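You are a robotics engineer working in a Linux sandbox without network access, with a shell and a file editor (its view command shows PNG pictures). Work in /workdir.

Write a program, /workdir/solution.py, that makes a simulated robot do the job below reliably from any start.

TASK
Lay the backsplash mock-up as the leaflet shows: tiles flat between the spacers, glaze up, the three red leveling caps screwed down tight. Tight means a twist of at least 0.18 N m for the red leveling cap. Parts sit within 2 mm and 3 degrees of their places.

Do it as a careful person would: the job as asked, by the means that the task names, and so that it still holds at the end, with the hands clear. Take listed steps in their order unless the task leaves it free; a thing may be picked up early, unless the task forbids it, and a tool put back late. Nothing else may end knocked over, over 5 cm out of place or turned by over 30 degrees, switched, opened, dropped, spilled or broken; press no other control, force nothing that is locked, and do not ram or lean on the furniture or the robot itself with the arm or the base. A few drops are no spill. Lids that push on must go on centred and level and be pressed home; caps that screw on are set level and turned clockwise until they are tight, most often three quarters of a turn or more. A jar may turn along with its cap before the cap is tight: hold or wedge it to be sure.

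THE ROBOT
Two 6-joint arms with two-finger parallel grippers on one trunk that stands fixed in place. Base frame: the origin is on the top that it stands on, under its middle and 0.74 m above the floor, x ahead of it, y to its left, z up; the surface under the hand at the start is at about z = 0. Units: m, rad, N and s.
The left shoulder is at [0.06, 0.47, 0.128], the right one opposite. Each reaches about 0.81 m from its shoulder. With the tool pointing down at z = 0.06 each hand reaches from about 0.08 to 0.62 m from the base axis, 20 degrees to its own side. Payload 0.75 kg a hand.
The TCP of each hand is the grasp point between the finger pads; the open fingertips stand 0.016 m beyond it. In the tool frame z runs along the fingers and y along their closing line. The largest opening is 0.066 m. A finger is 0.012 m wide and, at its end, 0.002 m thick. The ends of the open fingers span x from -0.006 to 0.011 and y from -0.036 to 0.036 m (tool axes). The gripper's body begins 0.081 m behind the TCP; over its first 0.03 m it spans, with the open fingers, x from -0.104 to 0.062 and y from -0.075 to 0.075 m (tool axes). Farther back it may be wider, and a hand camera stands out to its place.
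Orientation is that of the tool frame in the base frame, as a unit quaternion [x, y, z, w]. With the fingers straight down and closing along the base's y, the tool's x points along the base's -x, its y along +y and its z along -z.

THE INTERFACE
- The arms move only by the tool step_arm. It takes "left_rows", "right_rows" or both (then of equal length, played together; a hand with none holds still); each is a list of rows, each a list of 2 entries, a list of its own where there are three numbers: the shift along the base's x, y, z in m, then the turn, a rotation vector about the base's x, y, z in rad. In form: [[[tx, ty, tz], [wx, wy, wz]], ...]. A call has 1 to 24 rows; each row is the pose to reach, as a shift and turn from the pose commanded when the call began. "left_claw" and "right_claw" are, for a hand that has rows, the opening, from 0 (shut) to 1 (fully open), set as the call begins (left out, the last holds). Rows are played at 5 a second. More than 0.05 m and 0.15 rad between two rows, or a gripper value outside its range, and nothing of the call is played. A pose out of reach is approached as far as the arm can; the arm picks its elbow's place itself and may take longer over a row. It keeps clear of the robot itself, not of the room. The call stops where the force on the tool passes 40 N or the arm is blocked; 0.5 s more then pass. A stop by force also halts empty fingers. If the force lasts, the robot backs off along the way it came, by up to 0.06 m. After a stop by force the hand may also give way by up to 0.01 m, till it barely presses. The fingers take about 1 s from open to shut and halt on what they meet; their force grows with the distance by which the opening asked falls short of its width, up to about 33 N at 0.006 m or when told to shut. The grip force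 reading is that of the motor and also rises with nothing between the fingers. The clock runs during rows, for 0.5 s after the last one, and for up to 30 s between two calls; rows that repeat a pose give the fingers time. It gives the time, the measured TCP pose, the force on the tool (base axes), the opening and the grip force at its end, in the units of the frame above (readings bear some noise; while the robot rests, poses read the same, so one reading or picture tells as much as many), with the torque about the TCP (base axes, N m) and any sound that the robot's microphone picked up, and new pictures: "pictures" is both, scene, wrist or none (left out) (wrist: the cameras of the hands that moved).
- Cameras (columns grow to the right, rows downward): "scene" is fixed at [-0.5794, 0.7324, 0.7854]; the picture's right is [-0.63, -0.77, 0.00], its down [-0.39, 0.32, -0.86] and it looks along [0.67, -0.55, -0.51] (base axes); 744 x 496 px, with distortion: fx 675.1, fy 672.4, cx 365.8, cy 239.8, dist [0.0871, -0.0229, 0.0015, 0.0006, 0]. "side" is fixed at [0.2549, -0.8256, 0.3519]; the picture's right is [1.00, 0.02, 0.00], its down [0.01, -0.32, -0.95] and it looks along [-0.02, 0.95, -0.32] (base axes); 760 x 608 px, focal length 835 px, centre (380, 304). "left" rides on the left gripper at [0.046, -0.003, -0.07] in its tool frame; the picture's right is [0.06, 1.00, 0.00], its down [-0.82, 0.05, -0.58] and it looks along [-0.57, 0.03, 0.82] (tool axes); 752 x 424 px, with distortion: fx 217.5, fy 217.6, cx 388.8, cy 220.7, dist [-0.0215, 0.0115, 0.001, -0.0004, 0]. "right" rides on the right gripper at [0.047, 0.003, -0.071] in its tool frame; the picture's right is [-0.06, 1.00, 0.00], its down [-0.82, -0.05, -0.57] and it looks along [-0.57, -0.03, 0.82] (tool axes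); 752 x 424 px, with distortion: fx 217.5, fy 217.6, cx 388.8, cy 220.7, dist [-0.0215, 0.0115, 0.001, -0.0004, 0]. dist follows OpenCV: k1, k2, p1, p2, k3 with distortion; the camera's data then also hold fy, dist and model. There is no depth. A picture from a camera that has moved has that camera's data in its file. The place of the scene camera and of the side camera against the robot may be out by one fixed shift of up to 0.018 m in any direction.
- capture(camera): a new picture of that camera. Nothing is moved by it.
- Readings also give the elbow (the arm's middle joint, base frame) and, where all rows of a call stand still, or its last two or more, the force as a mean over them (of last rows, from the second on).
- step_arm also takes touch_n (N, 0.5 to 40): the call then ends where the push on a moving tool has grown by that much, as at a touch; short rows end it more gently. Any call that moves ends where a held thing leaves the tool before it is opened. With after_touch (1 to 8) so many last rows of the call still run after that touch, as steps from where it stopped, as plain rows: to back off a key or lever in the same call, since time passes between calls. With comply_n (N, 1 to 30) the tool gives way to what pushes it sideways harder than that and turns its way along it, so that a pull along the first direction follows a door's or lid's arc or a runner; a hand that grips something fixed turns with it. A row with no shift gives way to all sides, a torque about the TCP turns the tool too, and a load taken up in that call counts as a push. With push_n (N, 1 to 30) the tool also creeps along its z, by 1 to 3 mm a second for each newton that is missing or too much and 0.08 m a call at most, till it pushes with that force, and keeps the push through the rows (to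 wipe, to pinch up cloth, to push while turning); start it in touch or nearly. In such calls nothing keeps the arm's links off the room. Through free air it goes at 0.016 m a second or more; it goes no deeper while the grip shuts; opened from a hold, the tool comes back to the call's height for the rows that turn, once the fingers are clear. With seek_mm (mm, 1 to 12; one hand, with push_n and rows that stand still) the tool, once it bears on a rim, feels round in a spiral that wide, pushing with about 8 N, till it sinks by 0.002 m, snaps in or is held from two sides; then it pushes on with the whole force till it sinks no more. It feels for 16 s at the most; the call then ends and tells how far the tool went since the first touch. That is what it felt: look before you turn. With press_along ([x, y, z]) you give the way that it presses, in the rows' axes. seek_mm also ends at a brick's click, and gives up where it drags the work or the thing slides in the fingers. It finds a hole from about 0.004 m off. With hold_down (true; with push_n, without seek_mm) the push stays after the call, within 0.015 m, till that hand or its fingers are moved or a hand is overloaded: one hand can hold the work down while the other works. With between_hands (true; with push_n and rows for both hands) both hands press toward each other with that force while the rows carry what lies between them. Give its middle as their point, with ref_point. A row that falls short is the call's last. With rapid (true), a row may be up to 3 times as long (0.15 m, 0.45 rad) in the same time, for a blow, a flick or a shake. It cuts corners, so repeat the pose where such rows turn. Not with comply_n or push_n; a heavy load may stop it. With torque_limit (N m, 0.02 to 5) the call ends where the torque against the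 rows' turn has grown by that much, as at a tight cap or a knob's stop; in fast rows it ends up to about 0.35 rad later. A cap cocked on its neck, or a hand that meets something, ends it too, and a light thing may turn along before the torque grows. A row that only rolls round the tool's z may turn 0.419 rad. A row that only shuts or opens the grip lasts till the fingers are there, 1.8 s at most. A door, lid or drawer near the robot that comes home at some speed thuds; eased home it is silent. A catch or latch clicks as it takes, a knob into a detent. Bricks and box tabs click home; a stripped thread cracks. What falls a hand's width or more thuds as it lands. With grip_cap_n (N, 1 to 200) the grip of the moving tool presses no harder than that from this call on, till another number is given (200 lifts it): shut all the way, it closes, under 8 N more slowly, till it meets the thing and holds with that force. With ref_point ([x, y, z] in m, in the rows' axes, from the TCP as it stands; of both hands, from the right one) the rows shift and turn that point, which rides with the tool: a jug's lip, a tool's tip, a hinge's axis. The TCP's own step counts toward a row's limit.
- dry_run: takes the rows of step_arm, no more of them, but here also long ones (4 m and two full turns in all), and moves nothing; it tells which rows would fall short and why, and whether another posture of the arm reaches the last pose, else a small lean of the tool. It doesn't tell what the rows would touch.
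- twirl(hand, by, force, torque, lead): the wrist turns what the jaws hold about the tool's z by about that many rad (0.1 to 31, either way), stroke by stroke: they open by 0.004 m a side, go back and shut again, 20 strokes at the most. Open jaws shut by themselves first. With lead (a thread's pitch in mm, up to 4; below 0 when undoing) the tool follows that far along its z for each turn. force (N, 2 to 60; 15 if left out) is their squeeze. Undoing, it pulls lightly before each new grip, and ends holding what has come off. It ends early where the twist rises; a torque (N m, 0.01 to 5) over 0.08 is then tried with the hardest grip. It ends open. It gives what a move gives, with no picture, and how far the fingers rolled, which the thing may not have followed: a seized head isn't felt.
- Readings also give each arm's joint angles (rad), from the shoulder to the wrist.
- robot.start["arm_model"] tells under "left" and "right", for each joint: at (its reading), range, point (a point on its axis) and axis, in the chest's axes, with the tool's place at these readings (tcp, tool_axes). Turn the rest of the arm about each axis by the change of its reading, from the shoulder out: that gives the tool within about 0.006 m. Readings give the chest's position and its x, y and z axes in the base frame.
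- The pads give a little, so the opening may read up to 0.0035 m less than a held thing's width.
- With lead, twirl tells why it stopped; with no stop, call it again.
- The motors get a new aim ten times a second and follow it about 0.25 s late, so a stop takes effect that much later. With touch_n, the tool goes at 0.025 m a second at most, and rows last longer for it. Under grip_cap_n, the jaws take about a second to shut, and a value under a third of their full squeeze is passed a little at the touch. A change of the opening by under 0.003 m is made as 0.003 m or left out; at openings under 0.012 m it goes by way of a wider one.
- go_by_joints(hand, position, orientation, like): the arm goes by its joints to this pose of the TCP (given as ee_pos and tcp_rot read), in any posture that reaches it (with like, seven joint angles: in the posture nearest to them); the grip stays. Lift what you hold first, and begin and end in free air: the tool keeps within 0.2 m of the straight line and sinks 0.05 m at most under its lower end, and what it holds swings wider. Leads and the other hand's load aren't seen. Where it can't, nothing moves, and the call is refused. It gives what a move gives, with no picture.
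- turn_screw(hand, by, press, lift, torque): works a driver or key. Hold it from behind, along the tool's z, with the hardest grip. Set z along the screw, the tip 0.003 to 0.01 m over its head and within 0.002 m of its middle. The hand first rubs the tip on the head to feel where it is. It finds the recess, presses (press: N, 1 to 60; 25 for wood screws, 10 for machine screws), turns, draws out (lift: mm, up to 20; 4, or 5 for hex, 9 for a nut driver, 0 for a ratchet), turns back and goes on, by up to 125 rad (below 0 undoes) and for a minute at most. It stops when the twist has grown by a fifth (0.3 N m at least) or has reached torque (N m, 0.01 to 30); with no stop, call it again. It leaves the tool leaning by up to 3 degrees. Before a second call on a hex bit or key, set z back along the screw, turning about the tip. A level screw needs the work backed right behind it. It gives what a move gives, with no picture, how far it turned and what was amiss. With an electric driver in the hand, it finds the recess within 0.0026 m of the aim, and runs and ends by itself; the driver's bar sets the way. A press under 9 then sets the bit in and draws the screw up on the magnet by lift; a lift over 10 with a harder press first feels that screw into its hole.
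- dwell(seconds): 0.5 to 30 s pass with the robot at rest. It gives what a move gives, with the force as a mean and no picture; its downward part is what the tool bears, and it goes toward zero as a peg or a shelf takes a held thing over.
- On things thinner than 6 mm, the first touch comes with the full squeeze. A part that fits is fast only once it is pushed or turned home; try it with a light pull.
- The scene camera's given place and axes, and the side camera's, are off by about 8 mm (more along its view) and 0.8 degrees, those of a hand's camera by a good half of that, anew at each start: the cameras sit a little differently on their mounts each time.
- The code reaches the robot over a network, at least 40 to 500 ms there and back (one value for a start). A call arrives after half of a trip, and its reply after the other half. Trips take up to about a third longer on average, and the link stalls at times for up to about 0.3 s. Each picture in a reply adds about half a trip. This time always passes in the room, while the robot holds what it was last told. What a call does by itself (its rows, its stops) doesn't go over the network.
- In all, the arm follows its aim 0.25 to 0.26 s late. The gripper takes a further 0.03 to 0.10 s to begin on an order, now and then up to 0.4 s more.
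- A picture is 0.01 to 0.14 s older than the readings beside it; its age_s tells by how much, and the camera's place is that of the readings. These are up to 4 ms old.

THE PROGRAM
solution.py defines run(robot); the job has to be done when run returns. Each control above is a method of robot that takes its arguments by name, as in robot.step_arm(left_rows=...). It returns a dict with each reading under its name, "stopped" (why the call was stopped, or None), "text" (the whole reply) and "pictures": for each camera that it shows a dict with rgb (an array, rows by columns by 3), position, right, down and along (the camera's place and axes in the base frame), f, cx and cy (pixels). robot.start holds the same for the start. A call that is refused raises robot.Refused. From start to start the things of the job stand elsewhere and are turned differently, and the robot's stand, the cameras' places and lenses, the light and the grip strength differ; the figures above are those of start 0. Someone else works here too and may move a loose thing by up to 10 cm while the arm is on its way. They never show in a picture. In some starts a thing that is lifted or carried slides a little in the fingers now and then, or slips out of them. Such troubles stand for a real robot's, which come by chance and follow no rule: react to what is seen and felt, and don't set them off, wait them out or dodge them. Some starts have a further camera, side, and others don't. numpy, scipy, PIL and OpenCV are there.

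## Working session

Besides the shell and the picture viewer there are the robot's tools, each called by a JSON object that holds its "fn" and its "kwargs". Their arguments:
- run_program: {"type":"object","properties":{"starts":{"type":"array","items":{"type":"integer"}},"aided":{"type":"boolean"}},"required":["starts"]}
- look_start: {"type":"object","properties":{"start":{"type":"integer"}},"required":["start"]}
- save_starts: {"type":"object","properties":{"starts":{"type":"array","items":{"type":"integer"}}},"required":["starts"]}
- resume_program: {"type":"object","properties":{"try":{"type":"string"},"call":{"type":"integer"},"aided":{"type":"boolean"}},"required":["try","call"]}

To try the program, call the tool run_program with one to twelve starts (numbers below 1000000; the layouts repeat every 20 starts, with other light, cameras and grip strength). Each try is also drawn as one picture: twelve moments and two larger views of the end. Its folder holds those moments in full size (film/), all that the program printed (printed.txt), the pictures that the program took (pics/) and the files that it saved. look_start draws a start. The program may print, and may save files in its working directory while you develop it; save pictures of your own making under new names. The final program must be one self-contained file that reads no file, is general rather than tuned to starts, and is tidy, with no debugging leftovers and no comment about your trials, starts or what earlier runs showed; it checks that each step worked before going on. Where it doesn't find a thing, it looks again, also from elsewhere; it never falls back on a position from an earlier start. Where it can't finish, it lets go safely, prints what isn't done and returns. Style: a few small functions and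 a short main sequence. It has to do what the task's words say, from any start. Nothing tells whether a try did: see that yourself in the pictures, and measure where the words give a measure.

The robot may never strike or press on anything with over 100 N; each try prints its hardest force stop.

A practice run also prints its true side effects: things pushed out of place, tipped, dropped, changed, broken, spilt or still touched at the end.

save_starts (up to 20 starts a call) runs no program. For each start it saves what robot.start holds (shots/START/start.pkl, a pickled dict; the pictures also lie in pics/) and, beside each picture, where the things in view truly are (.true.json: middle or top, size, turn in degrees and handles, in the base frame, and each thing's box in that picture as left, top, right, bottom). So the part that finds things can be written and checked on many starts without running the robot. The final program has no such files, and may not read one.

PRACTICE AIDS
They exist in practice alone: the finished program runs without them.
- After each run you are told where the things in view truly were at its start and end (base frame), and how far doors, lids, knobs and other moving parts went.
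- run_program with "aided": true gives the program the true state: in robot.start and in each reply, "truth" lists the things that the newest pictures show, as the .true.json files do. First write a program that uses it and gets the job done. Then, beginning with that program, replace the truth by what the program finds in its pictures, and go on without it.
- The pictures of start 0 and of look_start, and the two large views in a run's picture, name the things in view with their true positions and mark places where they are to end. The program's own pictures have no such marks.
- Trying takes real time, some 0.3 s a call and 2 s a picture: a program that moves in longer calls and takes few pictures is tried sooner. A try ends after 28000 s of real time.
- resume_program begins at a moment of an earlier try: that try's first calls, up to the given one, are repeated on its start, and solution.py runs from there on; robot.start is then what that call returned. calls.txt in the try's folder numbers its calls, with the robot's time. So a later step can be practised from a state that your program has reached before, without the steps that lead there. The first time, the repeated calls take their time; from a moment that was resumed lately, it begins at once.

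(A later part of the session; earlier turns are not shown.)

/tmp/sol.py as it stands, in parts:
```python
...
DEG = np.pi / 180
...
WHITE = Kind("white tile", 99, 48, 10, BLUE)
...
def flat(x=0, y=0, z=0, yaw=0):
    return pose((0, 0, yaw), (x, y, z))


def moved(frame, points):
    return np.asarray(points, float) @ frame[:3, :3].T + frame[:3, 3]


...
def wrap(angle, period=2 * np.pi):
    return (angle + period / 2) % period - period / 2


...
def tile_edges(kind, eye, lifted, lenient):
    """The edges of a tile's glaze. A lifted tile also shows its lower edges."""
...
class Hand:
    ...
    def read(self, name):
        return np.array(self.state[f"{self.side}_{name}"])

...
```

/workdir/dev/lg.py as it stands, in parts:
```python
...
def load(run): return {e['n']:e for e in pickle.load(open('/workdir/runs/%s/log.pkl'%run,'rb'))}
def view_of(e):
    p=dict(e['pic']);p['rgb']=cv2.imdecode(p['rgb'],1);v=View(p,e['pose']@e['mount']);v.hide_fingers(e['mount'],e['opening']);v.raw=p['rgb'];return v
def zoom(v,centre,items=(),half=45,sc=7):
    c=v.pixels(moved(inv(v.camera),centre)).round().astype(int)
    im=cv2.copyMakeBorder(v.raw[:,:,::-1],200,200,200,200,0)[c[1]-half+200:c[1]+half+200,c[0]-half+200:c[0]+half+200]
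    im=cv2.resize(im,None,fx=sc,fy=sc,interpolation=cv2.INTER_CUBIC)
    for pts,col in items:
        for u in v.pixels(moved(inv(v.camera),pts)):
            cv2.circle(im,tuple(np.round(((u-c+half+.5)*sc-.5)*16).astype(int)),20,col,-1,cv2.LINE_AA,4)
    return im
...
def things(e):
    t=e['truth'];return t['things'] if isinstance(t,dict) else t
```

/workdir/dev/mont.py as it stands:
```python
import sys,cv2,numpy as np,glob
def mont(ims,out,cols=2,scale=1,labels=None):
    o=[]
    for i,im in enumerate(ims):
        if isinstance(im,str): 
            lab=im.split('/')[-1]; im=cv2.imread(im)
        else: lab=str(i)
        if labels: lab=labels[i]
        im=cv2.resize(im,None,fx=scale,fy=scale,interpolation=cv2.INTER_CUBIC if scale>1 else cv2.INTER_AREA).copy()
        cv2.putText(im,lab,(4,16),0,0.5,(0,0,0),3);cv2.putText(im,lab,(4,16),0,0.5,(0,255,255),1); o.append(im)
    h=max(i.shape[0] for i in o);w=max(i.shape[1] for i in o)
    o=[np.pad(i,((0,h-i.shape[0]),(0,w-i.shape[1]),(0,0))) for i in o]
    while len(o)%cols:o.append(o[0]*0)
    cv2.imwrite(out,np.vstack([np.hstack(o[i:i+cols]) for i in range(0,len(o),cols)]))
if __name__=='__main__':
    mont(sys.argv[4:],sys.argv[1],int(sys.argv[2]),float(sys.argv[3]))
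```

```bash
cd /workdir && sed -n 330,640p dev/p3.py; cat dev/dbg.py dev/res.py
```

```text
# ---------------------------------------------------------------- laying tiles

def landing(kind, slot):
    """Where a tile is let go: off its slot to the open sides, so that it can be pushed home against the spacers."""
    x, y = slot[:2, 3]
    off = (3 * np.sign(x), 3 * np.sign(y)) if kind is WHITE else (7 * np.sign(x), -2.5) if kind is HALF else (0, 0)
    return flat(*off, RIM + (2 if y > 0 else 3.5)) @ slot


def thread_between_straps(hand, place, laid):
    """The accent tile barely fits between its straps: lower it askew beside one, straighten it and slide it in."""
    askew = flat(5, -2.1, 0, 6 * DEG) @ place
    hover(hand, askew, STRAP_TOP + 7, laid)
    lower(hand, above(askew, STRAP_TOP + 4), 0.9)
    lower(hand, above(askew, 26), 1.5, 2)
    for straighter in (flat(4.5, -0.7, 26, 2 * DEG), flat(4.5, 0.4, 26, -0.6 * DEG)):
        hand.nudge(gap(tool_for(hand, straighter @ place), hand.pose))
        say('thread', six(held_place(hand)))
    for attempt in range(3):
        slide = np.r_[hand.board[:3, :3] @ ((0.3, 0, 18) - held_place(hand)[:3, 3] * (1, 0, 1)), 0, 0, 0]
        hand.nudge(slide, pace=4)
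        say('slid', six(held_place(hand)))
        if held_place(hand)[0, 3] < 2.3 or attempt == 2:
            return
        hand.nudge(np.r_[0.7 * hand.board[:3, 1], 0, 0, -0.4 * DEG] - slide)
        say('back', six(held_place(hand)))


def set_tile(hand, slot, laid):
    """Leave the held tile on the spacers of its slot."""
    kind = hand.load.kind
    place = landing(kind, slot)
    turn = best_turn(hand, kind, hand.board @ slot, 56, obstacles(hand.board, []))[0]
    if kind is ACCENT:
        thread_between_straps(hand, slot @ turn, laid)
    else:
        hover(hand, place @ turn, STRAP_TOP + 6 if slot[1, 3] <= 0 else 20, laid)
        lower(hand, above(place @ turn, 8), 1.5)
        lower(hand, place @ turn)
    release(hand)


def push_in(hand, edge, outward, overhang, turn):
    """Sweep the shut fingertips in over a point of a slot's edge, just above the laid tiles."""
    half = 3 + 3.5 * abs(turn[:3, 0] @ outward)
    tips = [flat(*(edge + outward * (half + out))) @ turn for out in (overhang + 4.5, overhang - 0.5, -3)]
    start, middle, end = (hand.leaned(hand.board @ tip @ flat(*FINGERTIP) @ DOWN) for tip in tips)
    hand.reach(above(start, 25), 4)
    hand.settle(above(start, 8), 2)
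    hand.settle(start, 1.0)
    for station in (middle, end):
        say('push', moved(inv(hand.board), moved(hand.pose, FINGERTIP)) - edge)
        if gap(station, hand.pose)[2] < 4:
            hand.nudge(gap(station, hand.pose), pace=2)
    say('pushed', moved(inv(hand.board), moved(hand.pose, FINGERTIP)) - edge)
    hand.nudge(gap(above(middle, 5), hand.pose))
    hand.rise(hand.pose[2, 3] + 22)


def push_home(hand, kind, slot, turn, error):
    """Push a tile into its slot from each side on which it stands over or is raised.

    A leading corner that is turned toward the label catches on a strap. So such a tile is squared
    first, and a push along the row is made off the middle, where it turns that corner away.
    """
    off = error[:2, 3] + 25 * error[2, :2]
    skew = wrap(yaw_of(error), np.pi / 2) * kind.length / 2
    dipped = error[2, 3] < RIM - 1
    swing = dipped * (abs(off[0]) > abs(off[1])) * np.sign(off[0]) * skew
    askew = abs(skew) > 1.5 or swing > 0.5
    off[1] += swing
    hand.jaws(0)
    for axis in (0, 1) if kind is WHITE and not askew else (1, 0):
        if abs(off[axis]) > min(1.5, 0.9 * abs(off).max()) or axis and askew:
            outward, along = np.eye(3)[axis] * np.sign(off[axis]), np.eye(3)[1 - axis] * (kind.length, kind.width, 0)
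            middle = slot[:3, 3] + outward * (kind.length, kind.width, 0) / 2 + (0, 0, 1.9 if dipped else 2.6)
            shares = (0.3 * askew * np.sign(skew * off[1]), 0.24, -0.24) if axis else (-0.33, 0)
            point = max((middle + share * along for share in shares),
                        key=lambda point: min(20, *norm(point[:2] - STRAPS, axis=1)))
            push_in(hand, point, outward, abs(error[axis, 3]) + axis * abs(skew), turn)


def look_at_tile(hand, kind, slot, turn, laid):
    """Two pictures of a tile at its slot: from across it (the field's side, if the wrist allows) and along it."""
    over = above(hand.board @ slot @ turn, 45)
    along = over @ grip_on(kind)
    across = min((over @ flat(yaw=yaw) @ grip_on(HALF) for yaw in (-np.pi / 2, np.pi / 2)),
                 key=lambda tool: (abs(hand.roll(tool)) > 150 * DEG, norm((tool @ hand.mount - hand.board)[:2, 3])))
    hand.jaws(FULL_OPENING)
    views = []
    for tool in (across, along):
        hand.rise(along[2, 3])
        hand.reach(tool, 8)
        views.append(look_at_slot(hand, kind, slot, laid))
    return views


def seat_tile(hand, kind, slot, laid):
    """Push a tile home till it is seen to lie flat in its slot; tells whether it was there."""
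    turn = best_turn(hand, kind, hand.board @ slot, 56, obstacles(hand.board, []))[0]
    for _ in range(5):
        error = misfit(kind, look_at_tile(hand, kind, slot, turn, laid))
        if error is None:
            return False
        if error[2, 3] < 1.5 and abs(error[:2, 3]).max() < 1.4 and abs(wrap(yaw_of(error), np.pi / 2)) < 1.5 * DEG:
            return True
        push_home(hand, kind, slot, turn, error)
    raise Trouble(f"the {kind.name} does not settle between its spacers")


# ---------------------------------------------------------------- screwing caps on

STROKE = 150 * DEG  # the wrist's roll to either side
LEAD = 3.0
THREAD_START = 9.0  # a cap's height over the tiles where it meets the thread
TIGHT = 0.33  # N m as read: the 0.18 asked for, and a margin for the wrist's friction


def tighten(hand):
    """Twist the cap on in small steps; tells the highest steady twist that it bore."""
    highest, width = 0, hand.opening
    for _ in range(24):
        hand.spin(np.clip((TIGHT + 0.04 - hand.twist) / 5, 0.015, 0.06), 0.04)
        highest = max(highest, hand.twist)
        say('twist %.2f' % hand.twist, hand.opening, 'roll %.1f' % (hand.roll(hand.pose) / DEG))
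        if highest >= TIGHT or hand.opening < width - 1:
            break
    return highest


def wound_back(hand, slot):
    """A cap's slot, turned so that the wrist has a whole stroke before it."""
    return slot @ flat(yaw=STROKE - hand.roll(hand.board @ slot @ grip_on(CAP)))


def set_cap(hand, slot, laid):
    """Set the held cap over its strap and start it on the thread."""
    place = wound_back(hand, slot)
    hover(hand, place, STRAP_TOP + 8, laid)
    lower(hand, above(place, STRAP_TOP + 3 - WHITE.height), 0.9)
    hand.nudge(gap(tool_for(hand, above(place, THREAD_START + 1)), hand.pose))
    hand.spin(2 * STROKE, 0.25, LEAD, torque_limit=0.22, push_n=3)
    say('started', six(inv(hand.board @ slot) @ hand.pose @ inv(grip_on(CAP))), 'twist %.2f' % hand.twist, hand.opening)
    hand.load = None
    hand.jaws(FULL_OPENING)
    hand.spin(hand.roll(hand.pose) - STROKE, 0.4)


def screw_down(hand, kind, slot, laid):
    """Turn a cap down, stroke by stroke, till it is tight on the tiles; tells whether it was there."""
    place, twist, resists = wound_back(hand, slot), 0, False
    if norm(gap(hand.board @ place @ grip_on(CAP), hand.pose)[:3]) > 30:
        hand.reach(hand.board @ above(place, 60) @ grip_on(CAP), 3)
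        hand.renew_aim()
    for _ in range(12):
        error = misfit(kind, [look_at_slot(hand, kind, slot, laid)])
        if error is None:
            return False
        height = error[2, 3]
        if twist >= TIGHT and height < 2.5:
            return True
        if hand.pose[2, 3] > BED_Z + slot[2, 3] + 25:
            hand.reach(hand.board @ above(place, height + 20) @ grip_on(CAP))
        hand.settle(hand.board @ above(place, height) @ grip_on(CAP))
        hand.jaws(0)
        if resists and height < 2.5:
            twist = tighten(hand)
        else:
            push = {"push_n": 3} if height > THREAD_START - 1 else {}
            resists = hand.spin(2 * STROKE, 0.25 if height > 4 else 0.12, LEAD, torque_limit=0.22, **push)
        say('turned', six(inv(hand.board @ slot) @ hand.pose @ inv(grip_on(CAP))), 'twist %.2f' % hand.twist, hand.opening)
        hand.jaws(FULL_OPENING)
        if twist >= TIGHT:
            hand.rise(hand.pose[2, 3] + 40)
        else:
            hand.spin(hand.roll(hand.pose) - STROKE, 0.4)
    raise Trouble("the leveling cap does not get tight")


# ---------------------------------------------------------------- the job

# The leaflet's steps: the white row far from the label, the green row, the white row at the label, the caps.
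STEPS = [[(WHITE, flat(x, 51, 10)) for x in (-51, 51)],
         [(ACCENT, flat(0, 0, 10))],
         [(HALF, flat(x, 0, 10)) for x in (-76.5, 76.5)],
         [(WHITE, flat(x, -51, 10)) for x in (-51, 51)],
         [(CAP, flat(x, y, 10 + CAP.height)) for x, y in STRAPS]]
PARTS = sum(STEPS, [])
ATTEMPTS = 6


def effort(hand, slot):
    """How far a hand has to stretch to bring a part to a slot."""
    return hand.stretch(above(hand.board @ slot @ DOWN, 20))


def pull_board(hand, distance):
    """Pull the board toward the robot, with the open fingertips behind its near trim."""
    spots = [flat(yaw=quarter * np.pi / 2) @ flat(-62 if quarter % 2 else -88, 0, TIP + 1.5) for quarter in range(4)]
    tool = min(spots, key=lambda spot: (hand.board @ spot)[0, 3]) @ DOWN
    for height in (70, 20):
        hand.reach(hand.board @ above(tool, height), 3)
        if not check_board(hand, hand.look(), [], []):
            return
    hand.settle(hand.board @ tool)
    start, back = hand.pose[0, 3], np.r_[-1.0, 0, 0, 0, 0, 0]
    for pulled in range(6, 85, 6):
        if hand.play([3 * back, 6 * back]):
            return
        come = start - hand.pose[0, 3]
        if come > distance + 4:
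            break
    hand.nudge(back * (come - pulled))


def bring_within_reach(hands):
    """Where a slot lies beyond both arms, draw the board some three centimetres nearer."""
    first = hands[0].board
    for _ in range(3):
        farthest = max(min(effort(hand, slot) for hand in hands) for _, slot in PARTS)
        come = norm((hands[0].board - first)[:2, 3])
        say('farthest', farthest, 'come', come)
        if farthest < FULL_STRETCH or come > 22:
            return
        pull_board(hands[0], 30 - come)
        survey(hands, [])


def put_back(hand):
    """Return a held part to where it was taken, and get the hand clear."""
    if hand.load:
        hand.jaws(0)
    if holds(hand):
        origin = hand.load.origin @ inv(hand.load.hold)
        hand.rise(CARRY_Z + hand.load.kind.height + 10)
        hand.reach(above(origin, 70), 4, 30)
        hand.settle(above(origin, 10), 2)
        hand.settle(above(origin, 1), 1.5, 3)
    hand.load = None
    hand.jaws(min(FULL_OPENING, hand.opening + 8))
    hand.rise(120)
    hand.jaws(FULL_OPENING)


def is_at(kind, frame, place):
    """Whether a part lies near enough to a place to be pushed or screwed home from there."""
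    off = inv(place) @ frame
    askew = abs(wrap(yaw_of(off), 2 * np.pi / len(turns_of(kind))))
    return norm(off[:2, 3]) < 12 and (kind is CAP or askew < 6 * DEG)


def bring(hands, kind, slot, laid, board_first):
    """Fetch a part and leave it at its slot; tells the hand that is to finish the step."""
    best = min(hands, key=lambda hand: effort(hand, slot))
    for hand, frame, others in find_parts(hands, best, kind, laid, board_first):
        if is_at(kind, frame, hand.board @ slot):
            return best
        choice = grasp(hand, kind, frame, obstacles(hand.board, laid, others))
        if choice:
            pick(hand, kind, *choice)
            if effort(hand, slot) > max(EASY_STRETCH, effort(best, slot) + 8):
                hand = pass_on(hands, hand, laid)
            (set_cap if kind is CAP else set_tile)(hand, slot, laid)
            return hand
    raise Trouble(f"no loose {kind.name} is to be seen within reach")


def install(hands, kind, slot, laid):
    """Fit a part at its slot. After a mishap, put down what is held, look round and take the step up again."""
    hand, reason = None, f"the {kind.name} does not stay at its place"
    for attempt in range(ATTEMPTS):
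        try:
            if attempt:
                for each in hands:
                    put_back(each)
                survey(hands, laid)
            hand = hand or bring(hands, kind, slot, laid, attempt % 3 > 0)
            make_way(hands, hand)
            if (screw_down if kind is CAP else seat_tile)(hand, kind, slot, laid):
                return laid.append((kind, slot))
            hand = None
        except (Trouble, hands[0].robot.Refused) as trouble:
            say("TROUBLE", trouble)
            reason = trouble
    raise Trouble(reason)


def run(robot):
    """Fit the parts in the leaflet's order; within a step, first the slot that is farthest from the parts' side."""
    hands, laid = [Hand(robot, "left"), Hand(robot, "right")], []
    try:
        survey(hands, laid)
        bring_within_reach(hands)
        for step in STEPS:
            source = hands[step[0][0].length <= HALF.length]
            for kind, slot in sorted(step, key=lambda part: -effort(source, part[1])):
                say('=====', kind.name, slot[:2, 3], np.array([effort(hand, slot) for hand in hands]))
                install(hands, kind, slot, laid)
    except (Trouble, robot.Refused) as trouble:
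        print("Not done:", ", ".join(kind.name for kind, _ in PARTS[len(laid):]), "-", trouble)
    for hand in hands:
        with contextlib.suppress(Trouble, robot.Refused):
            put_back(hand)
            hand.park()


# ======== dev logging (not part of the final file)
import pickle, os, time
np.set_printoptions(suppress=True, linewidth=200, precision=1, floatmode='fixed')
os.makedirs('dbg', exist_ok=True)
_N = [0]; _LOG = []; _T = [0]
_F = open('say.txt', 'w')
def say(*a): print('[%.0f]' % _T[0], *a, flush=True, file=_F)
def six(T): return np.r_[T[:3, 3], np.degrees(turn_of(T @ flat(yaw=-yaw_of(T))))[:2], np.degrees(yaw_of(T))]
_look, _update, _fb, _fp = Hand.look, Hand.update, fit_board, fit_part
def _u(self, state):
    _T[0] = state['t']; _update(self, state)
    if state.get('stopped'): say('STOP', self.side, state['stopped'])
    t = state.get('text', '')
    for w in ('thud', 'click', 'crack', 'sound', 'heard'):
        if w in t: say('SOUND', t[max(0, t.find(w) - 60):t.find(w) + 80].replace('\n', ' | ')); break
Hand.update = _u
_M = open('moves.txt', 'w'); _play = Hand.play; _MV = []
def _p(self, rows, opening=None, **o):
    b = self.reading; j = self.read('joint angles'); lag = self.lag.copy(); r = _play(self, rows, opening, **o); last = np.array(rows[-1], float); g = gap(self.reading, b)
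    k = np.array([1, 1, 1, 57.3, 57.3, 57.3])
    _MV.append(dict(call=self.robot.calls, side=self.side, rows=np.array(rows), o=o, before=b, after=self.reading, j0=j, j1=self.read('joint angles'), lag0=lag, lag1=self.lag.copy(), f=self.read('contact_force'), m=self.read('moment'), text=self.state['text'] if o else ''))
    print('[%.0f] c%d' % (_T[0], self.robot.calls), self.side[0], 'n%d' % len(rows), 'cmd', last * k, 'got', g * k, 'lag', np.round(self.lag / self.slack, 1), 'F', self.read('contact_force'), 'st%.0f' % self.stretch(self.reading), opening or '', o or '', r or '', file=_M, flush=True)
    return r
Hand.play = _p
class _Cap:
    def __init__(s, robot): s.r = robot; s.last = None; s.calls = 0
    def __getattr__(s, k):
        a = getattr(s.r, k)
        if not callable(a) or k == "Refused": return a
        def f(*x, **y):
            s.calls += 1; s.last = a(*x, **y); return s.last
        return f
def _l(self):
    v = _look(self); _N[0] += 1; v.n = _N[0]; r = self.robot.last; p = dict(self.state['pictures'][self.side])
    v.im = cv2.resize((v.rgb[:, :, ::-1] * (0.7 + 0.3 * v.free[..., None])).clip(0, 255).astype(np.uint8), None, fx=1.5, fy=1.5, interpolation=cv2.INTER_CUBIC)
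    cv2.imwrite('dbg/%03d.jpg' % v.n, v.im); p['rgb'] = cv2.imencode('.png', p['rgb'])[1]
    v.truth = self.state.get('truth')
    v.log = dict(n=v.n, side=self.side, pic=p, reading=self.reading, pose=self.pose, mount=self.mount, opening=self.opening, truth=v.truth, fits=[], call=self.robot.calls, t=_T[0]); _LOG.append(v.log)
    return v
Hand.look = _l
def _draw(v, T, e, col):
    for u in v.project(T, e[:, :3]):
        cv2.circle(v.im, tuple(np.round(((u + .5) * 1.5 - .5) * 16).astype(int)), 12, col, -1, cv2.LINE_AA, 4)
    cv2.imwrite('dbg/%03d.jpg' % v.n, v.im)
def fit_board(view, guess, laid, others, doubt):
    r = _fb(view, guess, laid, others, doubt); view.log['fits'].append(('board', view.camera, guess, [(k.name, f) for k, f in laid], [(k.name, f) for k, f in others], doubt, tuple(r)[:3]))
    _draw(view, r.frame, board_edges(moved(inv(r.frame), view.camera[:3, 3])), (0, 0, 255))
    say(' #%d c%d board' % (view.n, view.log['call']), six(r.frame), 'd', six(inv(guess) @ r.frame), 'h%d %.2f' % (r.hits, r.share)); return r
def fit_part(views, kind, guess, doubt, lifted=False, lenient=False):
    r = _fp(views, kind, guess, doubt, lifted, lenient)
    for view in views:
        view.log['fits'].append((kind.name, view.camera, guess, [v.n for v in views], doubt, lifted, tuple(r)[:3]))
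        if r.share > .5 or len(view.log['fits']) < 2: _draw(view, r.frame, part_edges(kind, view.eye(r.frame), lifted), (255, 0, 0) if kind is not CAP else (255, 255, 0))
    if r.share > .5 or len(view.log['fits']) < 2:
        say(' #%d c%d' % (view.n, view.log['call']), kind.name, six(r.frame), 'd', six(inv(guess) @ r.frame), 'h%d %.2f' % (r.hits, r.share))
    return r
def truth_on_board(view, only, slot):
    if not view.truth: return
    th = view.truth['things'] if isinstance(view.truth, dict) else view.truth
    b = [t for t in th if 'backer' in t['name']]
    if not b: return
    B = flat(*np.array(b[0]["centre"][:2]) * 1000, 30, b[0]['yaw'] * DEG) @ flat(0, 4.75)
    for t in th:
        if 'tile' in t['name'][-4:] or 'cap' in t['name']:
            p = moved(inv(B), np.array(t['centre']) * 1000)
            if norm(p[:2] - slot[:2, 3]) < 25 and only in t['name']: say('   true', p - slot[:3, 3] + (0, 0, 5 if 'tile' in only else 17), wrap((t['yaw'] - b[0]['yaw']) * DEG, np.pi / 2) / DEG // .1 / 10, t.get('tilt'))
_inst = install; _SNAP = {}
def install(hands, kind, slot, laid):
    r = hands[0].robot
    _SNAP[r.calls] = dict(laid=[(k.name, f) for k, f in laid], hands=[{k: v for k, v in h.__dict__.items() if k not in ('robot', 'state', 'load')} for h in hands])
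    pickle.dump(_SNAP, open('snap.pkl', 'wb')); say('SNAP', r.calls)
    return _inst(hands, kind, slot, laid)
_run = run
def run(robot):
    t0 = time.time()
    try: _run(_Cap(robot))
    finally:
        pickle.dump(_LOG, open('log.pkl', 'wb')); pickle.dump(_MV, open('moves.pkl', 'wb')); say('real', round(time.time() - t0), 'cpu', round(time.process_time()))

# ======== dev resume helper
def rebuild(robot, run_dir, call):
    log = [e for e in pickle.load(open('/workdir/runs/%s/log.pkl' % run_dir, 'rb')) if e['call'] <= call]
    n = int(run_dir.split('start')[1]) % 20
    now = robot.start
    robot.start = pickle.load(open('/workdir/shots/%d/start.pkl' % n, 'rb'))
    hands = [Hand(robot, 'left'), Hand(robot, 'right')]
    robot.calls = call
    for h in hands:
        mine = [e for e in log if e['side'] == h.side]; e = mine[-1]
        h.mount = e['mount']; h.update(now); h.aim = h.reading[:3, :3]
        h.lean = moved(flat(yaw=-h.bearing(e['reading'])), turn_of(e['pose'] @ inv(e['reading']))); h.drop = (e['reading'] - e['pose'])[2, 3]
        b = [f for e in mine for f in e['fits'] if f[0] == 'board' and f[-1][2] > .55][-1]
        h.board = levelled(b[-1][0]); h.board[2, 3] = BED_Z
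    return hands
```

```bash
cd /workdir && grep -n -E '=====|true|free|TROUBLE' runs/031_start105/say.txt | head -90
```

```text
17:[35] ===== white tile [-51.0  51.0] [613.8 502.8]
68:[120]    true [-3.6  4.9  5.0] 0.0 0
72:[125]    true [-3.6  4.9  5.0] 0.0 0
75:[125] free [-3.4  4.6  5.2 -0.2  0.1 -0.3] 0.96 tight [-1.4  3.5 -0.1 -0.0  0.0 -0.2] 0.35
85:[160]    true [-0.7  0.4  0.0] 0.0 0
89:[165]    true [-0.7  0.4  0.0] 0.0 0
93:[165] free [-0.5 -0.3 -0.2 -0.9  0.4  0.1] 0.96 tight [-0.5 -0.3 -0.0 -0.0  0.0  0.1] 0.97
95:[165] ===== white tile [51.0 51.0] [566.9 472.9]
131:[216]    true [3.2 0.6 3.0] 0.9 3
135:[221]    true [3.2 0.6 3.0] 0.9 3
138:[221] free [ 3.2  0.6  4.2  2.8 -2.5  0.9] 0.81 tight [ 2.2  0.5  0.2 -0.0  0.0  0.1] 0.41
149:[255]    true [ 3.4 -0.3  3.0] -1.1 3
153:[260]    true [ 3.4 -0.3  3.0] -1.1 3
156:[260] free [ 5.3 -0.4  5.6  3.6 -1.1 -0.6] 0.82 tight [-0.0  0.3  0.1 -0.0  0.0 -0.2] 0.44
164:[283]    true [0.3 0.1 0.0] 0.0 0
168:[288]    true [0.3 0.1 0.0] 0.0 0
172:[288] free [ 1.4 -0.3  4.7  4.1 -2.4 -0.5] 0.83 tight [ 0.5  0.1  0.3 -0.0  0.0 -0.0] 0.72
183:[319]    true [0.3 0.1 0.0] 0.0 0
187:[324]    true [0.3 0.1 0.0] 0.0 0
191:[324] free [ 1.3 -0.5  4.5  5.1 -2.5 -0.4] 0.74 tight [ 0.4 -0.1  0.2  0.0  0.0 -0.0] 0.68
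193:[324] ===== green accent tile [0.0 0.0] [550.4 532.5]
226:[375]    true [0.0 0.3 0.0] 0.0 0
230:[380]    true [0.0 0.3 0.0] 0.0 0
234:[380] free [-0.1  0.0  0.0  2.0 -0.9  0.1] 0.88 tight [ 0.6  0.2 -0.2  0.0  0.0  0.2] 0.80
236:[380] ===== green half tile [-76.5   0.0] [598.6 557.8]
266:[431]    true [-7.4 -2.7  5.0] 0.9 8
270:[435]    true [-7.4 -2.7  5.0] 0.9 8
273:[435] free [-7.0 -2.8  4.4 -1.5  3.6  0.4] 0.87 tight [-0.1 -2.0 -0.0 -0.0  0.0 -0.1] 0.33
283:[469]    true [0.0 0.8 0.0] 0.0 0
287:[474]    true [0.0 0.8 0.0] 0.0 0
291:[474] free [-0.4  0.3  0.1  2.1 -2.8 -0.1] 0.92 tight [ 0.1  0.4 -0.2  0.0 -0.0 -0.0] 0.78
293:[474] ===== green half tile [76.5  0.0] [510.3 519.0]
321:[524]    true [ 5.5 -2.1  4.0] 1.0 8
324:[529]    true [ 5.5 -2.1  4.0] 1.0 8
327:[529] free [ 5.3 -2.4  3.9 -1.2 -6.1  0.5] 0.92 tight [-0.4 -1.9  0.0 -0.0 -0.0 -0.6] 0.25
337:[560]    true [-0.2  0.9  0.0] 0.0 0
340:[565]    true [-0.2  0.9  0.0] 0.0 0
344:[565] free [ 0.1 -0.0 -0.3  2.3  0.0 -0.2] 0.94 tight [ 0.1  0.1 -0.1  0.0  0.0 -0.2] 0.93
346:[565] ===== white tile [-51.0 -51.0] [545.5 597.2]
381:[617]    true [-3.2  0.1  3.0] 0.9 3
385:[622]    true [-3.2  0.1  3.0] 0.9 3
388:[622] free [-2.2 -0.0  2.8 -3.9  4.0  0.4] 0.70 tight [-2.1 -0.2  0.1 -0.0  0.0  1.1] 0.39
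399:[656]    true [-0.2  0.6  0.0] 0.0 0
403:[661]    true [-0.2  0.6  0.0] 0.0 0
407:[661] free [ 4.0  1.2  3.7 -7.1 -0.6  0.0] 0.71 tight [ 0.6  0.9  0.2 -0.0  0.0  0.2] 0.52
418:[695]    true [-0.2  0.6  0.0] 0.0 0
422:[700]    true [-0.2  0.6  0.0] 0.0 0
426:[700] free [ 0.5  1.2  3.0 -8.9 -0.1 -0.0] 0.76 tight [ 0.3  0.8  0.1 -0.0  0.0  0.2] 0.54
434:[721]    true [-0.2  0.6  0.0] 0.0 0
438:[726]    true [-0.2  0.6  0.0] 0.0 0
442:[726] free [ 0.4  1.1  3.0 -7.1  0.8 -0.2] 0.79 tight [ 0.3  0.8  0.2 -0.0  0.0  0.1] 0.61
450:[750]    true [-0.2  0.6  0.0] 0.0 0
454:[755]    true [-0.2  0.6  0.0] 0.0 0
458:[755] free [ 0.4  1.1  3.1 -7.0  1.3 -0.3] 0.76 tight [ 0.4  0.7  0.3 -0.0  0.0  0.2] 0.62
463:[765] TROUBLE the white tile does not settle between its spacers
476:[797]    true [-0.2  0.6  0.0] 0.0 0
480:[802]    true [-0.2  0.6  0.0] 0.0 0
484:[802] free [ 0.3  1.1  2.7 -8.6  0.2  0.0] 0.69 tight [ 0.1  0.6  0.1 -0.0  0.0  0.3] 0.54
492:[825]    true [-0.2  0.6  0.0] 0.0 0
496:[830]    true [-0.2  0.6  0.0] 0.0 0
500:[830] free [ 0.5  1.3  3.9 -7.0  1.1 -0.3] 0.73 tight [ 0.4  0.8  0.2 -0.0  0.0  0.2] 0.54
508:[852]    true [-0.2  0.6  0.0] 0.0 0
512:[857]    true [-0.2  0.6  0.0] 0.0 0
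516:[857] free [ 0.3  1.2  2.9 -8.8  0.7 -0.1] 0.78 tight [ 0.3  0.7  0.1 -0.0  0.0  0.2] 0.62
524:[881]    true [-0.2  0.6  0.0] 0.0 0
528:[886]    true [-0.2  0.6  0.0] 0.0 0
532:[886] free [ 0.5  1.3  3.7 -8.1  0.9 -0.2] 0.73 tight [ 0.4  0.9  0.2 -0.0  0.0  0.1] 0.54
539:[906]    true [-0.2  0.6  0.0] 0.0 0
543:[911]    true [-0.2  0.6  0.0] 0.0 0
547:[911] free [ 0.3  1.1  2.9 -7.0  0.6 -0.2] 0.77 tight [ 0.2  0.8  0.2 -0.0  0.0  0.2] 0.61
552:[926] TROUBLE the white tile does not settle between its spacers
565:[957]    true [-0.2  0.6  0.0] 0.0 0
569:[962]    true [-0.2  0.6  0.0] 0.0 0
573:[962] free [ 0.2  1.1  2.4 -8.5  0.4 -0.1] 0.66 tight [ 0.1  0.7  0.1 -0.0  0.0  0.2] 0.53
581:[983]    true [-0.2  0.6  0.0] 0.0 0
585:[988]    true [-0.2  0.6  0.0] 0.0 0
589:[988] free [ 0.4  1.1  3.3 -8.0  0.5 -0.1] 0.75 tight [ 0.3  0.7  0.2 -0.0  0.0  0.3] 0.55
597:[1007]    true [-0.2  0.6  0.0] 0.0 0
601:[1012]    true [-0.2  0.6  0.0] 0.0 0
604:[1012] free [ 0.3  1.1  2.5 -9.9  0.2 -0.1] 0.65 tight [ 0.2  0.4  0.1 -0.0  0.0  0.3] 0.41
612:[1035]    true [-0.2  0.6  0.0] 0.0 0
616:[1040]    true [-0.2  0.6  0.0] 0.0 0
620:[1040] free [ 0.4  1.0  2.7 -7.5  0.5 -0.1] 0.80 tight [ 0.3  0.7  0.2 -0.0  0.0  0.2] 0.62
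628:[1061]    true [-0.2  0.6  0.0] 0.0 0
632:[1066]    true [-0.2  0.6  0.0] 0.0 0
636:[1066] free [ 0.4  1.1  3.2 -6.5  1.1 -0.2] 0.76 tight [ 0.3  0.7  0.3 -0.0  0.0  0.2] 0.61
641:[1080] TROUBLE the white tile does not settle between its spacers
653:[1111]    true [-0.2  0.6  0.0] 0.0 0
657:[1116]    true [-0.2  0.6  0.0] 0.0 0
660:[1116] free [ 0.3  1.1  2.6 -7.4  0.1 -0.1] 0.71 tight [ 0.2  0.6  0.1 -0.0  0.0  0.3] 0.46
```

```bash
cd /workdir && sed -n 396,408p runs/031_start105/say.txt; sed -n 160,173p runs/031_start105/say.txt; cat > /tmp/z1.py <<'E'
exec(open('/workdir/dev/lg.py').read())
L=load('031_start105')
ims=[]
for n,e in L.items():
    if 650<e['t']<662 or 280<e['t']<289:
        f=[f for f in e['fits'] if f[0]=='white tile']
        if not f: continue
        v=view_of(e); v.camera=f[-1][1]
        print(n,e['t'],v.camera[:3,3])
        free=max(f[:2],key=lambda f:f[-1][1])[-1][0]; tight=f[-1][-1][0]
        E=tile_edges(WHITE,v.camera[:3,3],False,True)[::4,:3]
        ims.append(zoom(v,(0,0,0),[(moved(free,E),(0,0,255)),(moved(tight,E),(255,0,0))],half=110,sc=4))
cv2.imwrite('/tmp/a.png',np.vstack([np.hstack(ims[:2]),np.hstack(ims[2:4])]))
E
python /tmp/z1.py
```

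```text
[656]  #76 c414 board [294.1 -14.6  31.0  -0.5  -0.2 169.2] d [-0.0  1.2  1.0  0.5  0.3  0.1] h299 0.72
[656]  #76 c414 board [294.1 -14.6  31.0  -0.6  -0.2 169.2] d [-0.0  1.2  1.0  0.5  0.3  0.1] h300 0.72
[656] heading left 21 mm -1.4 -> -0.3
[656]    true [-0.2  0.6  0.0] 0.0 0
[661]  #77 c416 board [294.3 -13.1  28.8   0.6   0.2 169.2] d [-0.3 -1.0 -1.2 -0.5 -0.3 -0.0] h255 0.64
[661]  #77 c416 board [294.3 -13.1  28.8   0.6   0.2 169.2] d [-0.3 -0.9 -1.2 -0.5 -0.3 -0.0] h256 0.65
[661] heading left 22 mm -0.6 -> -0.3
[661]    true [-0.2  0.6  0.0] 0.0 0
[661]  #77 c416 white tile [ 4.0  1.2  3.7 -7.1 -0.6  0.0] d [ 4.0  1.2  3.7 -7.1 -0.6  0.0] h261 0.71
[661]  #77 c416 white tile [ 0.2  1.2  3.5 -6.9 -1.5  0.2] d [ 0.2  1.2 -0.5 -6.9 -1.5  0.2] h260 0.71
[661]  #77 c416 white tile [ 0.6  0.9  0.2 -0.0  0.0  0.2] d [ 0.6  0.9  0.2 -0.0  0.0  0.2] h192 0.52
[661] free [ 4.0  1.2  3.7 -7.1 -0.6  0.0] 0.71 tight [ 0.6  0.9  0.2 -0.0  0.0  0.2] 0.52
[661] misfit [ 4.0  1.2  3.7 -7.1 -0.6  0.0] 0.71
[274] pushed [ 3.3 -0.5 -0.3]
[283]  #35 c179 board [293.4 -12.2  30.1  -0.3  -0.3 169.7] d [ 0.1 -0.6  0.1  0.2  0.3  0.4] h215 0.66
[283]  #35 c179 board [293.6 -11.6  30.1  -0.4  -0.1 169.9] d [ 0.0 -1.2  0.1  0.4  0.2  0.5] h214 0.65
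[283] heading left 19 mm 0.9 -> -0.2
[283]    true [0.3 0.1 0.0] 0.0 0
[288]  #36 c181 board [293.0 -12.8  30.0   0.3   0.1 169.4] d [-0.1  0.9  0.0 -0.3 -0.2 -0.3] h545 0.75
[288]  #36 c181 board [293.0 -12.8  30.0   0.3   0.1 169.4] d [-0.1  0.9  0.0 -0.3 -0.2 -0.3] h547 0.75
[288] heading left 19 mm 2.5 -> -0.2
[288]    true [0.3 0.1 0.0] 0.0 0
[288]  #36 c181 white tile [ 1.4 -0.3  4.7  4.2 -2.4 -0.5] d [ 1.4 -0.3  4.7  4.2 -2.4 -0.5] h309 0.82
[288]  #36 c181 white tile [ 1.4 -0.3  4.7  4.1 -2.4 -0.5] d [ 1.4 -0.3  0.7  4.1 -2.4 -0.5] h313 0.83
[288]  #36 c181 white tile [ 0.5  0.1  0.3 -0.0  0.0 -0.0] d [ 0.5  0.1  0.3 -0.0  0.0 -0.0] h273 0.72
[288] free [ 1.4 -0.3  4.7  4.1 -2.4 -0.5] 0.83 tight [ 0.5  0.1  0.3 -0.0  0.0 -0.0] 0.72
[288] misfit [ 1.4 -0.3  4.7  4.1 -2.4 -0.5] 0.83
35 282.9 [  4.1 -44.1 137.0]
36 288.1 [ 64.9  11.1 123.1]
76 655.7 [ -9.0  43.9 127.0]
77 660.7 [ 64.4   3.8 133.0]
```

View /tmp/a.png

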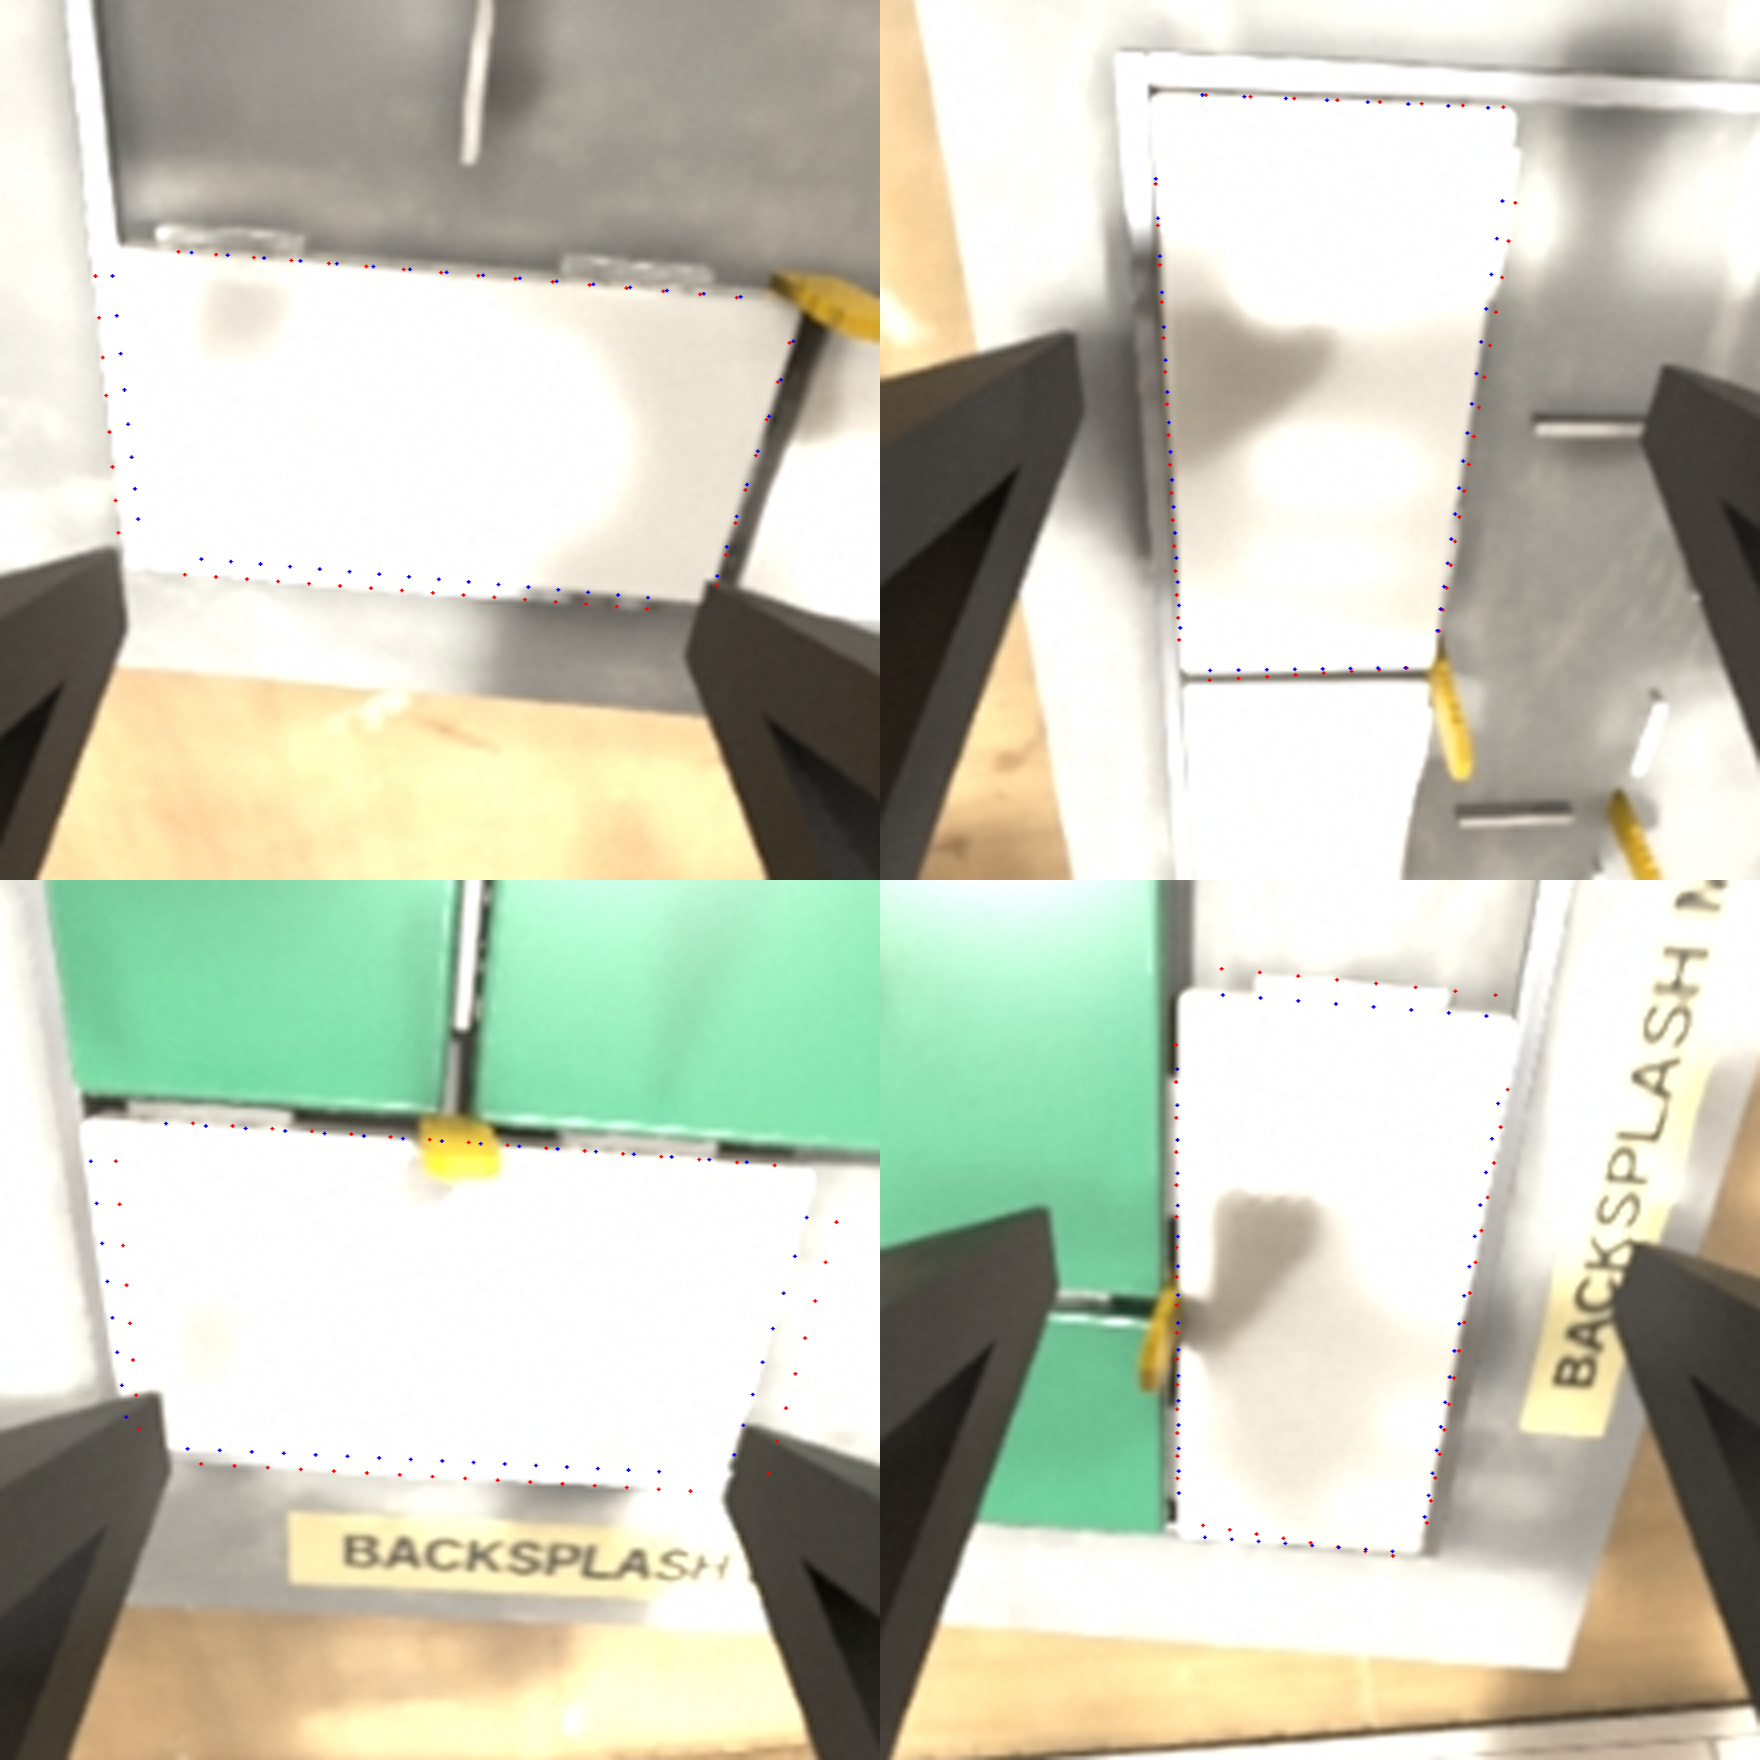

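```bash
cd /workdir && nproc && free -g | head -2 && ls runs | grep -E '^0(2[3-9]|31)' | tr '\n' ' ' && cat > dev/seatset.py <<'E'
exec(open('/workdir/dev/lg.py').read())
import glob,os
from multiprocessing import Pool
def truth(e,slotguess,name):
    th=things(e); b=[t for t in th if 'backer' in t['name']]
    if not b: return None
    B=flat(*np.array(b[0]["centre"][:2])*1000,30,b[0]['yaw']*DEG)@flat(0,4.75)
    best=None
    for t in th:
        if 'tile' in t['name'][-4:]:
            p=moved(inv(B),np.array(t['centre'])*1000); d=p-slotguess+(0,0,5)
            if norm(d[:2])<15: best=np.r_[d,wrap((t['yaw']-b[0]['yaw'])*DEG,np.pi/2)/DEG,t.get('tilt') or 0]
    return best
SL=np.array([(x,y,10) for x,y in ((-51,51),(51,51),(0,0),(-76.5,0),(76.5,0),(-51,-51),(51,-51))])
def one(run):
    try: L=load(run)
    except Exception as x: return []
    out=[]
    for n,e in L.items():
        f=[f for f in e['fits'] if f[0]!='board' and f[0]!='leveling cap' and len(f[3])==2 and f[3][1]==n]
        if not f or not e['truth']: continue
        ns=f[0][3]; cams=[[g for g in L[k]['fits'] if g[0]==f[0][0] and len(g[3])==2][0][1] for k in ns]
        b=[g for g in e['fits'] if g[0]=='board'][-1]
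        s=(inv(b[2])@b[4][0][1])[:3,3]; s=SL[norm(SL-s,axis=1).argmin()]
        out.append(dict(run=run,n=n,t=e['t'],kind=f[0][0],slot=s,truth=truth(e,s,f[0][0]),laid=b[3],
                        views=[dict(pic=L[k]['pic'],pose=L[k]['pose'],mount=L[k]['mount'],opening=L[k]['opening'],cam=c,side=L[k]['side']) for k,c in zip(ns,cams)]))
    return out
runs=[os.path.basename(r) for r in sorted(glob.glob('/workdir/runs/0*')) if int(os.path.basename(r)[:3]) in (22,23,24,25,26,29,31)]
with Pool(4) as p: S=sum(p.map(one,runs),[])
S=[s for s in S if s['truth'] is not None]
print(len(S)); pickle.dump([s for s in S if s['kind']=='white tile'],open('/workdir/dev/seat_white.pkl','wb')); pickle.dump([s for s in S if s['kind']!='white tile'],open('/workdir/dev/seat_green.pkl','wb'))
E
time python dev/seatset.py; ls -la dev/*.pkl; df -h /workdir | tail -1
```

```text
2
               total        used        free      shared  buff/cache   available
Mem:               3           0           3           0           0           3
023_start21 023_start22 023_start25 023_start26 023_start28 023_start29 023_start30 023_start32 023_start33 023_start37 023_start39 023_start43 024_start21 024_start22 024_start32 024_start39 024_start44 024_start45 024_start46 024_start47 024_start48 024_start49 024_start50 024_start51 025_start46 025_start48 025_start52 025_start53 025_start54 025_start55 025_start56 025_start57 025_start58 025_start59 025_start60 025_start63 026_start21 026_start40 026_start41 026_start42 026_start46 026_start52 026_start57 026_start61 026_start62 026_start64 026_start65 026_start66 027_start63 027_start70 027_start72 027_start76 028_start63 028_start70 028_start76 029_start70 029_start72 029_start75 029_start76 029_start78 029_start83 031_start105 884
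-rw-r--r-- 1 agent agent  27967826 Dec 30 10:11 dev/ba.pkl
-rw-r--r-- 1 agent agent 338798464 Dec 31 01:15 dev/seat_green.pkl
-rw-r--r-- 1 agent agent 430289946 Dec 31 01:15 dev/seat_white.pkl
/dev/vda        252G   15G   67G  18% /
real	0m4.360s
user	0m2.836s
sys	0m4.210s
```

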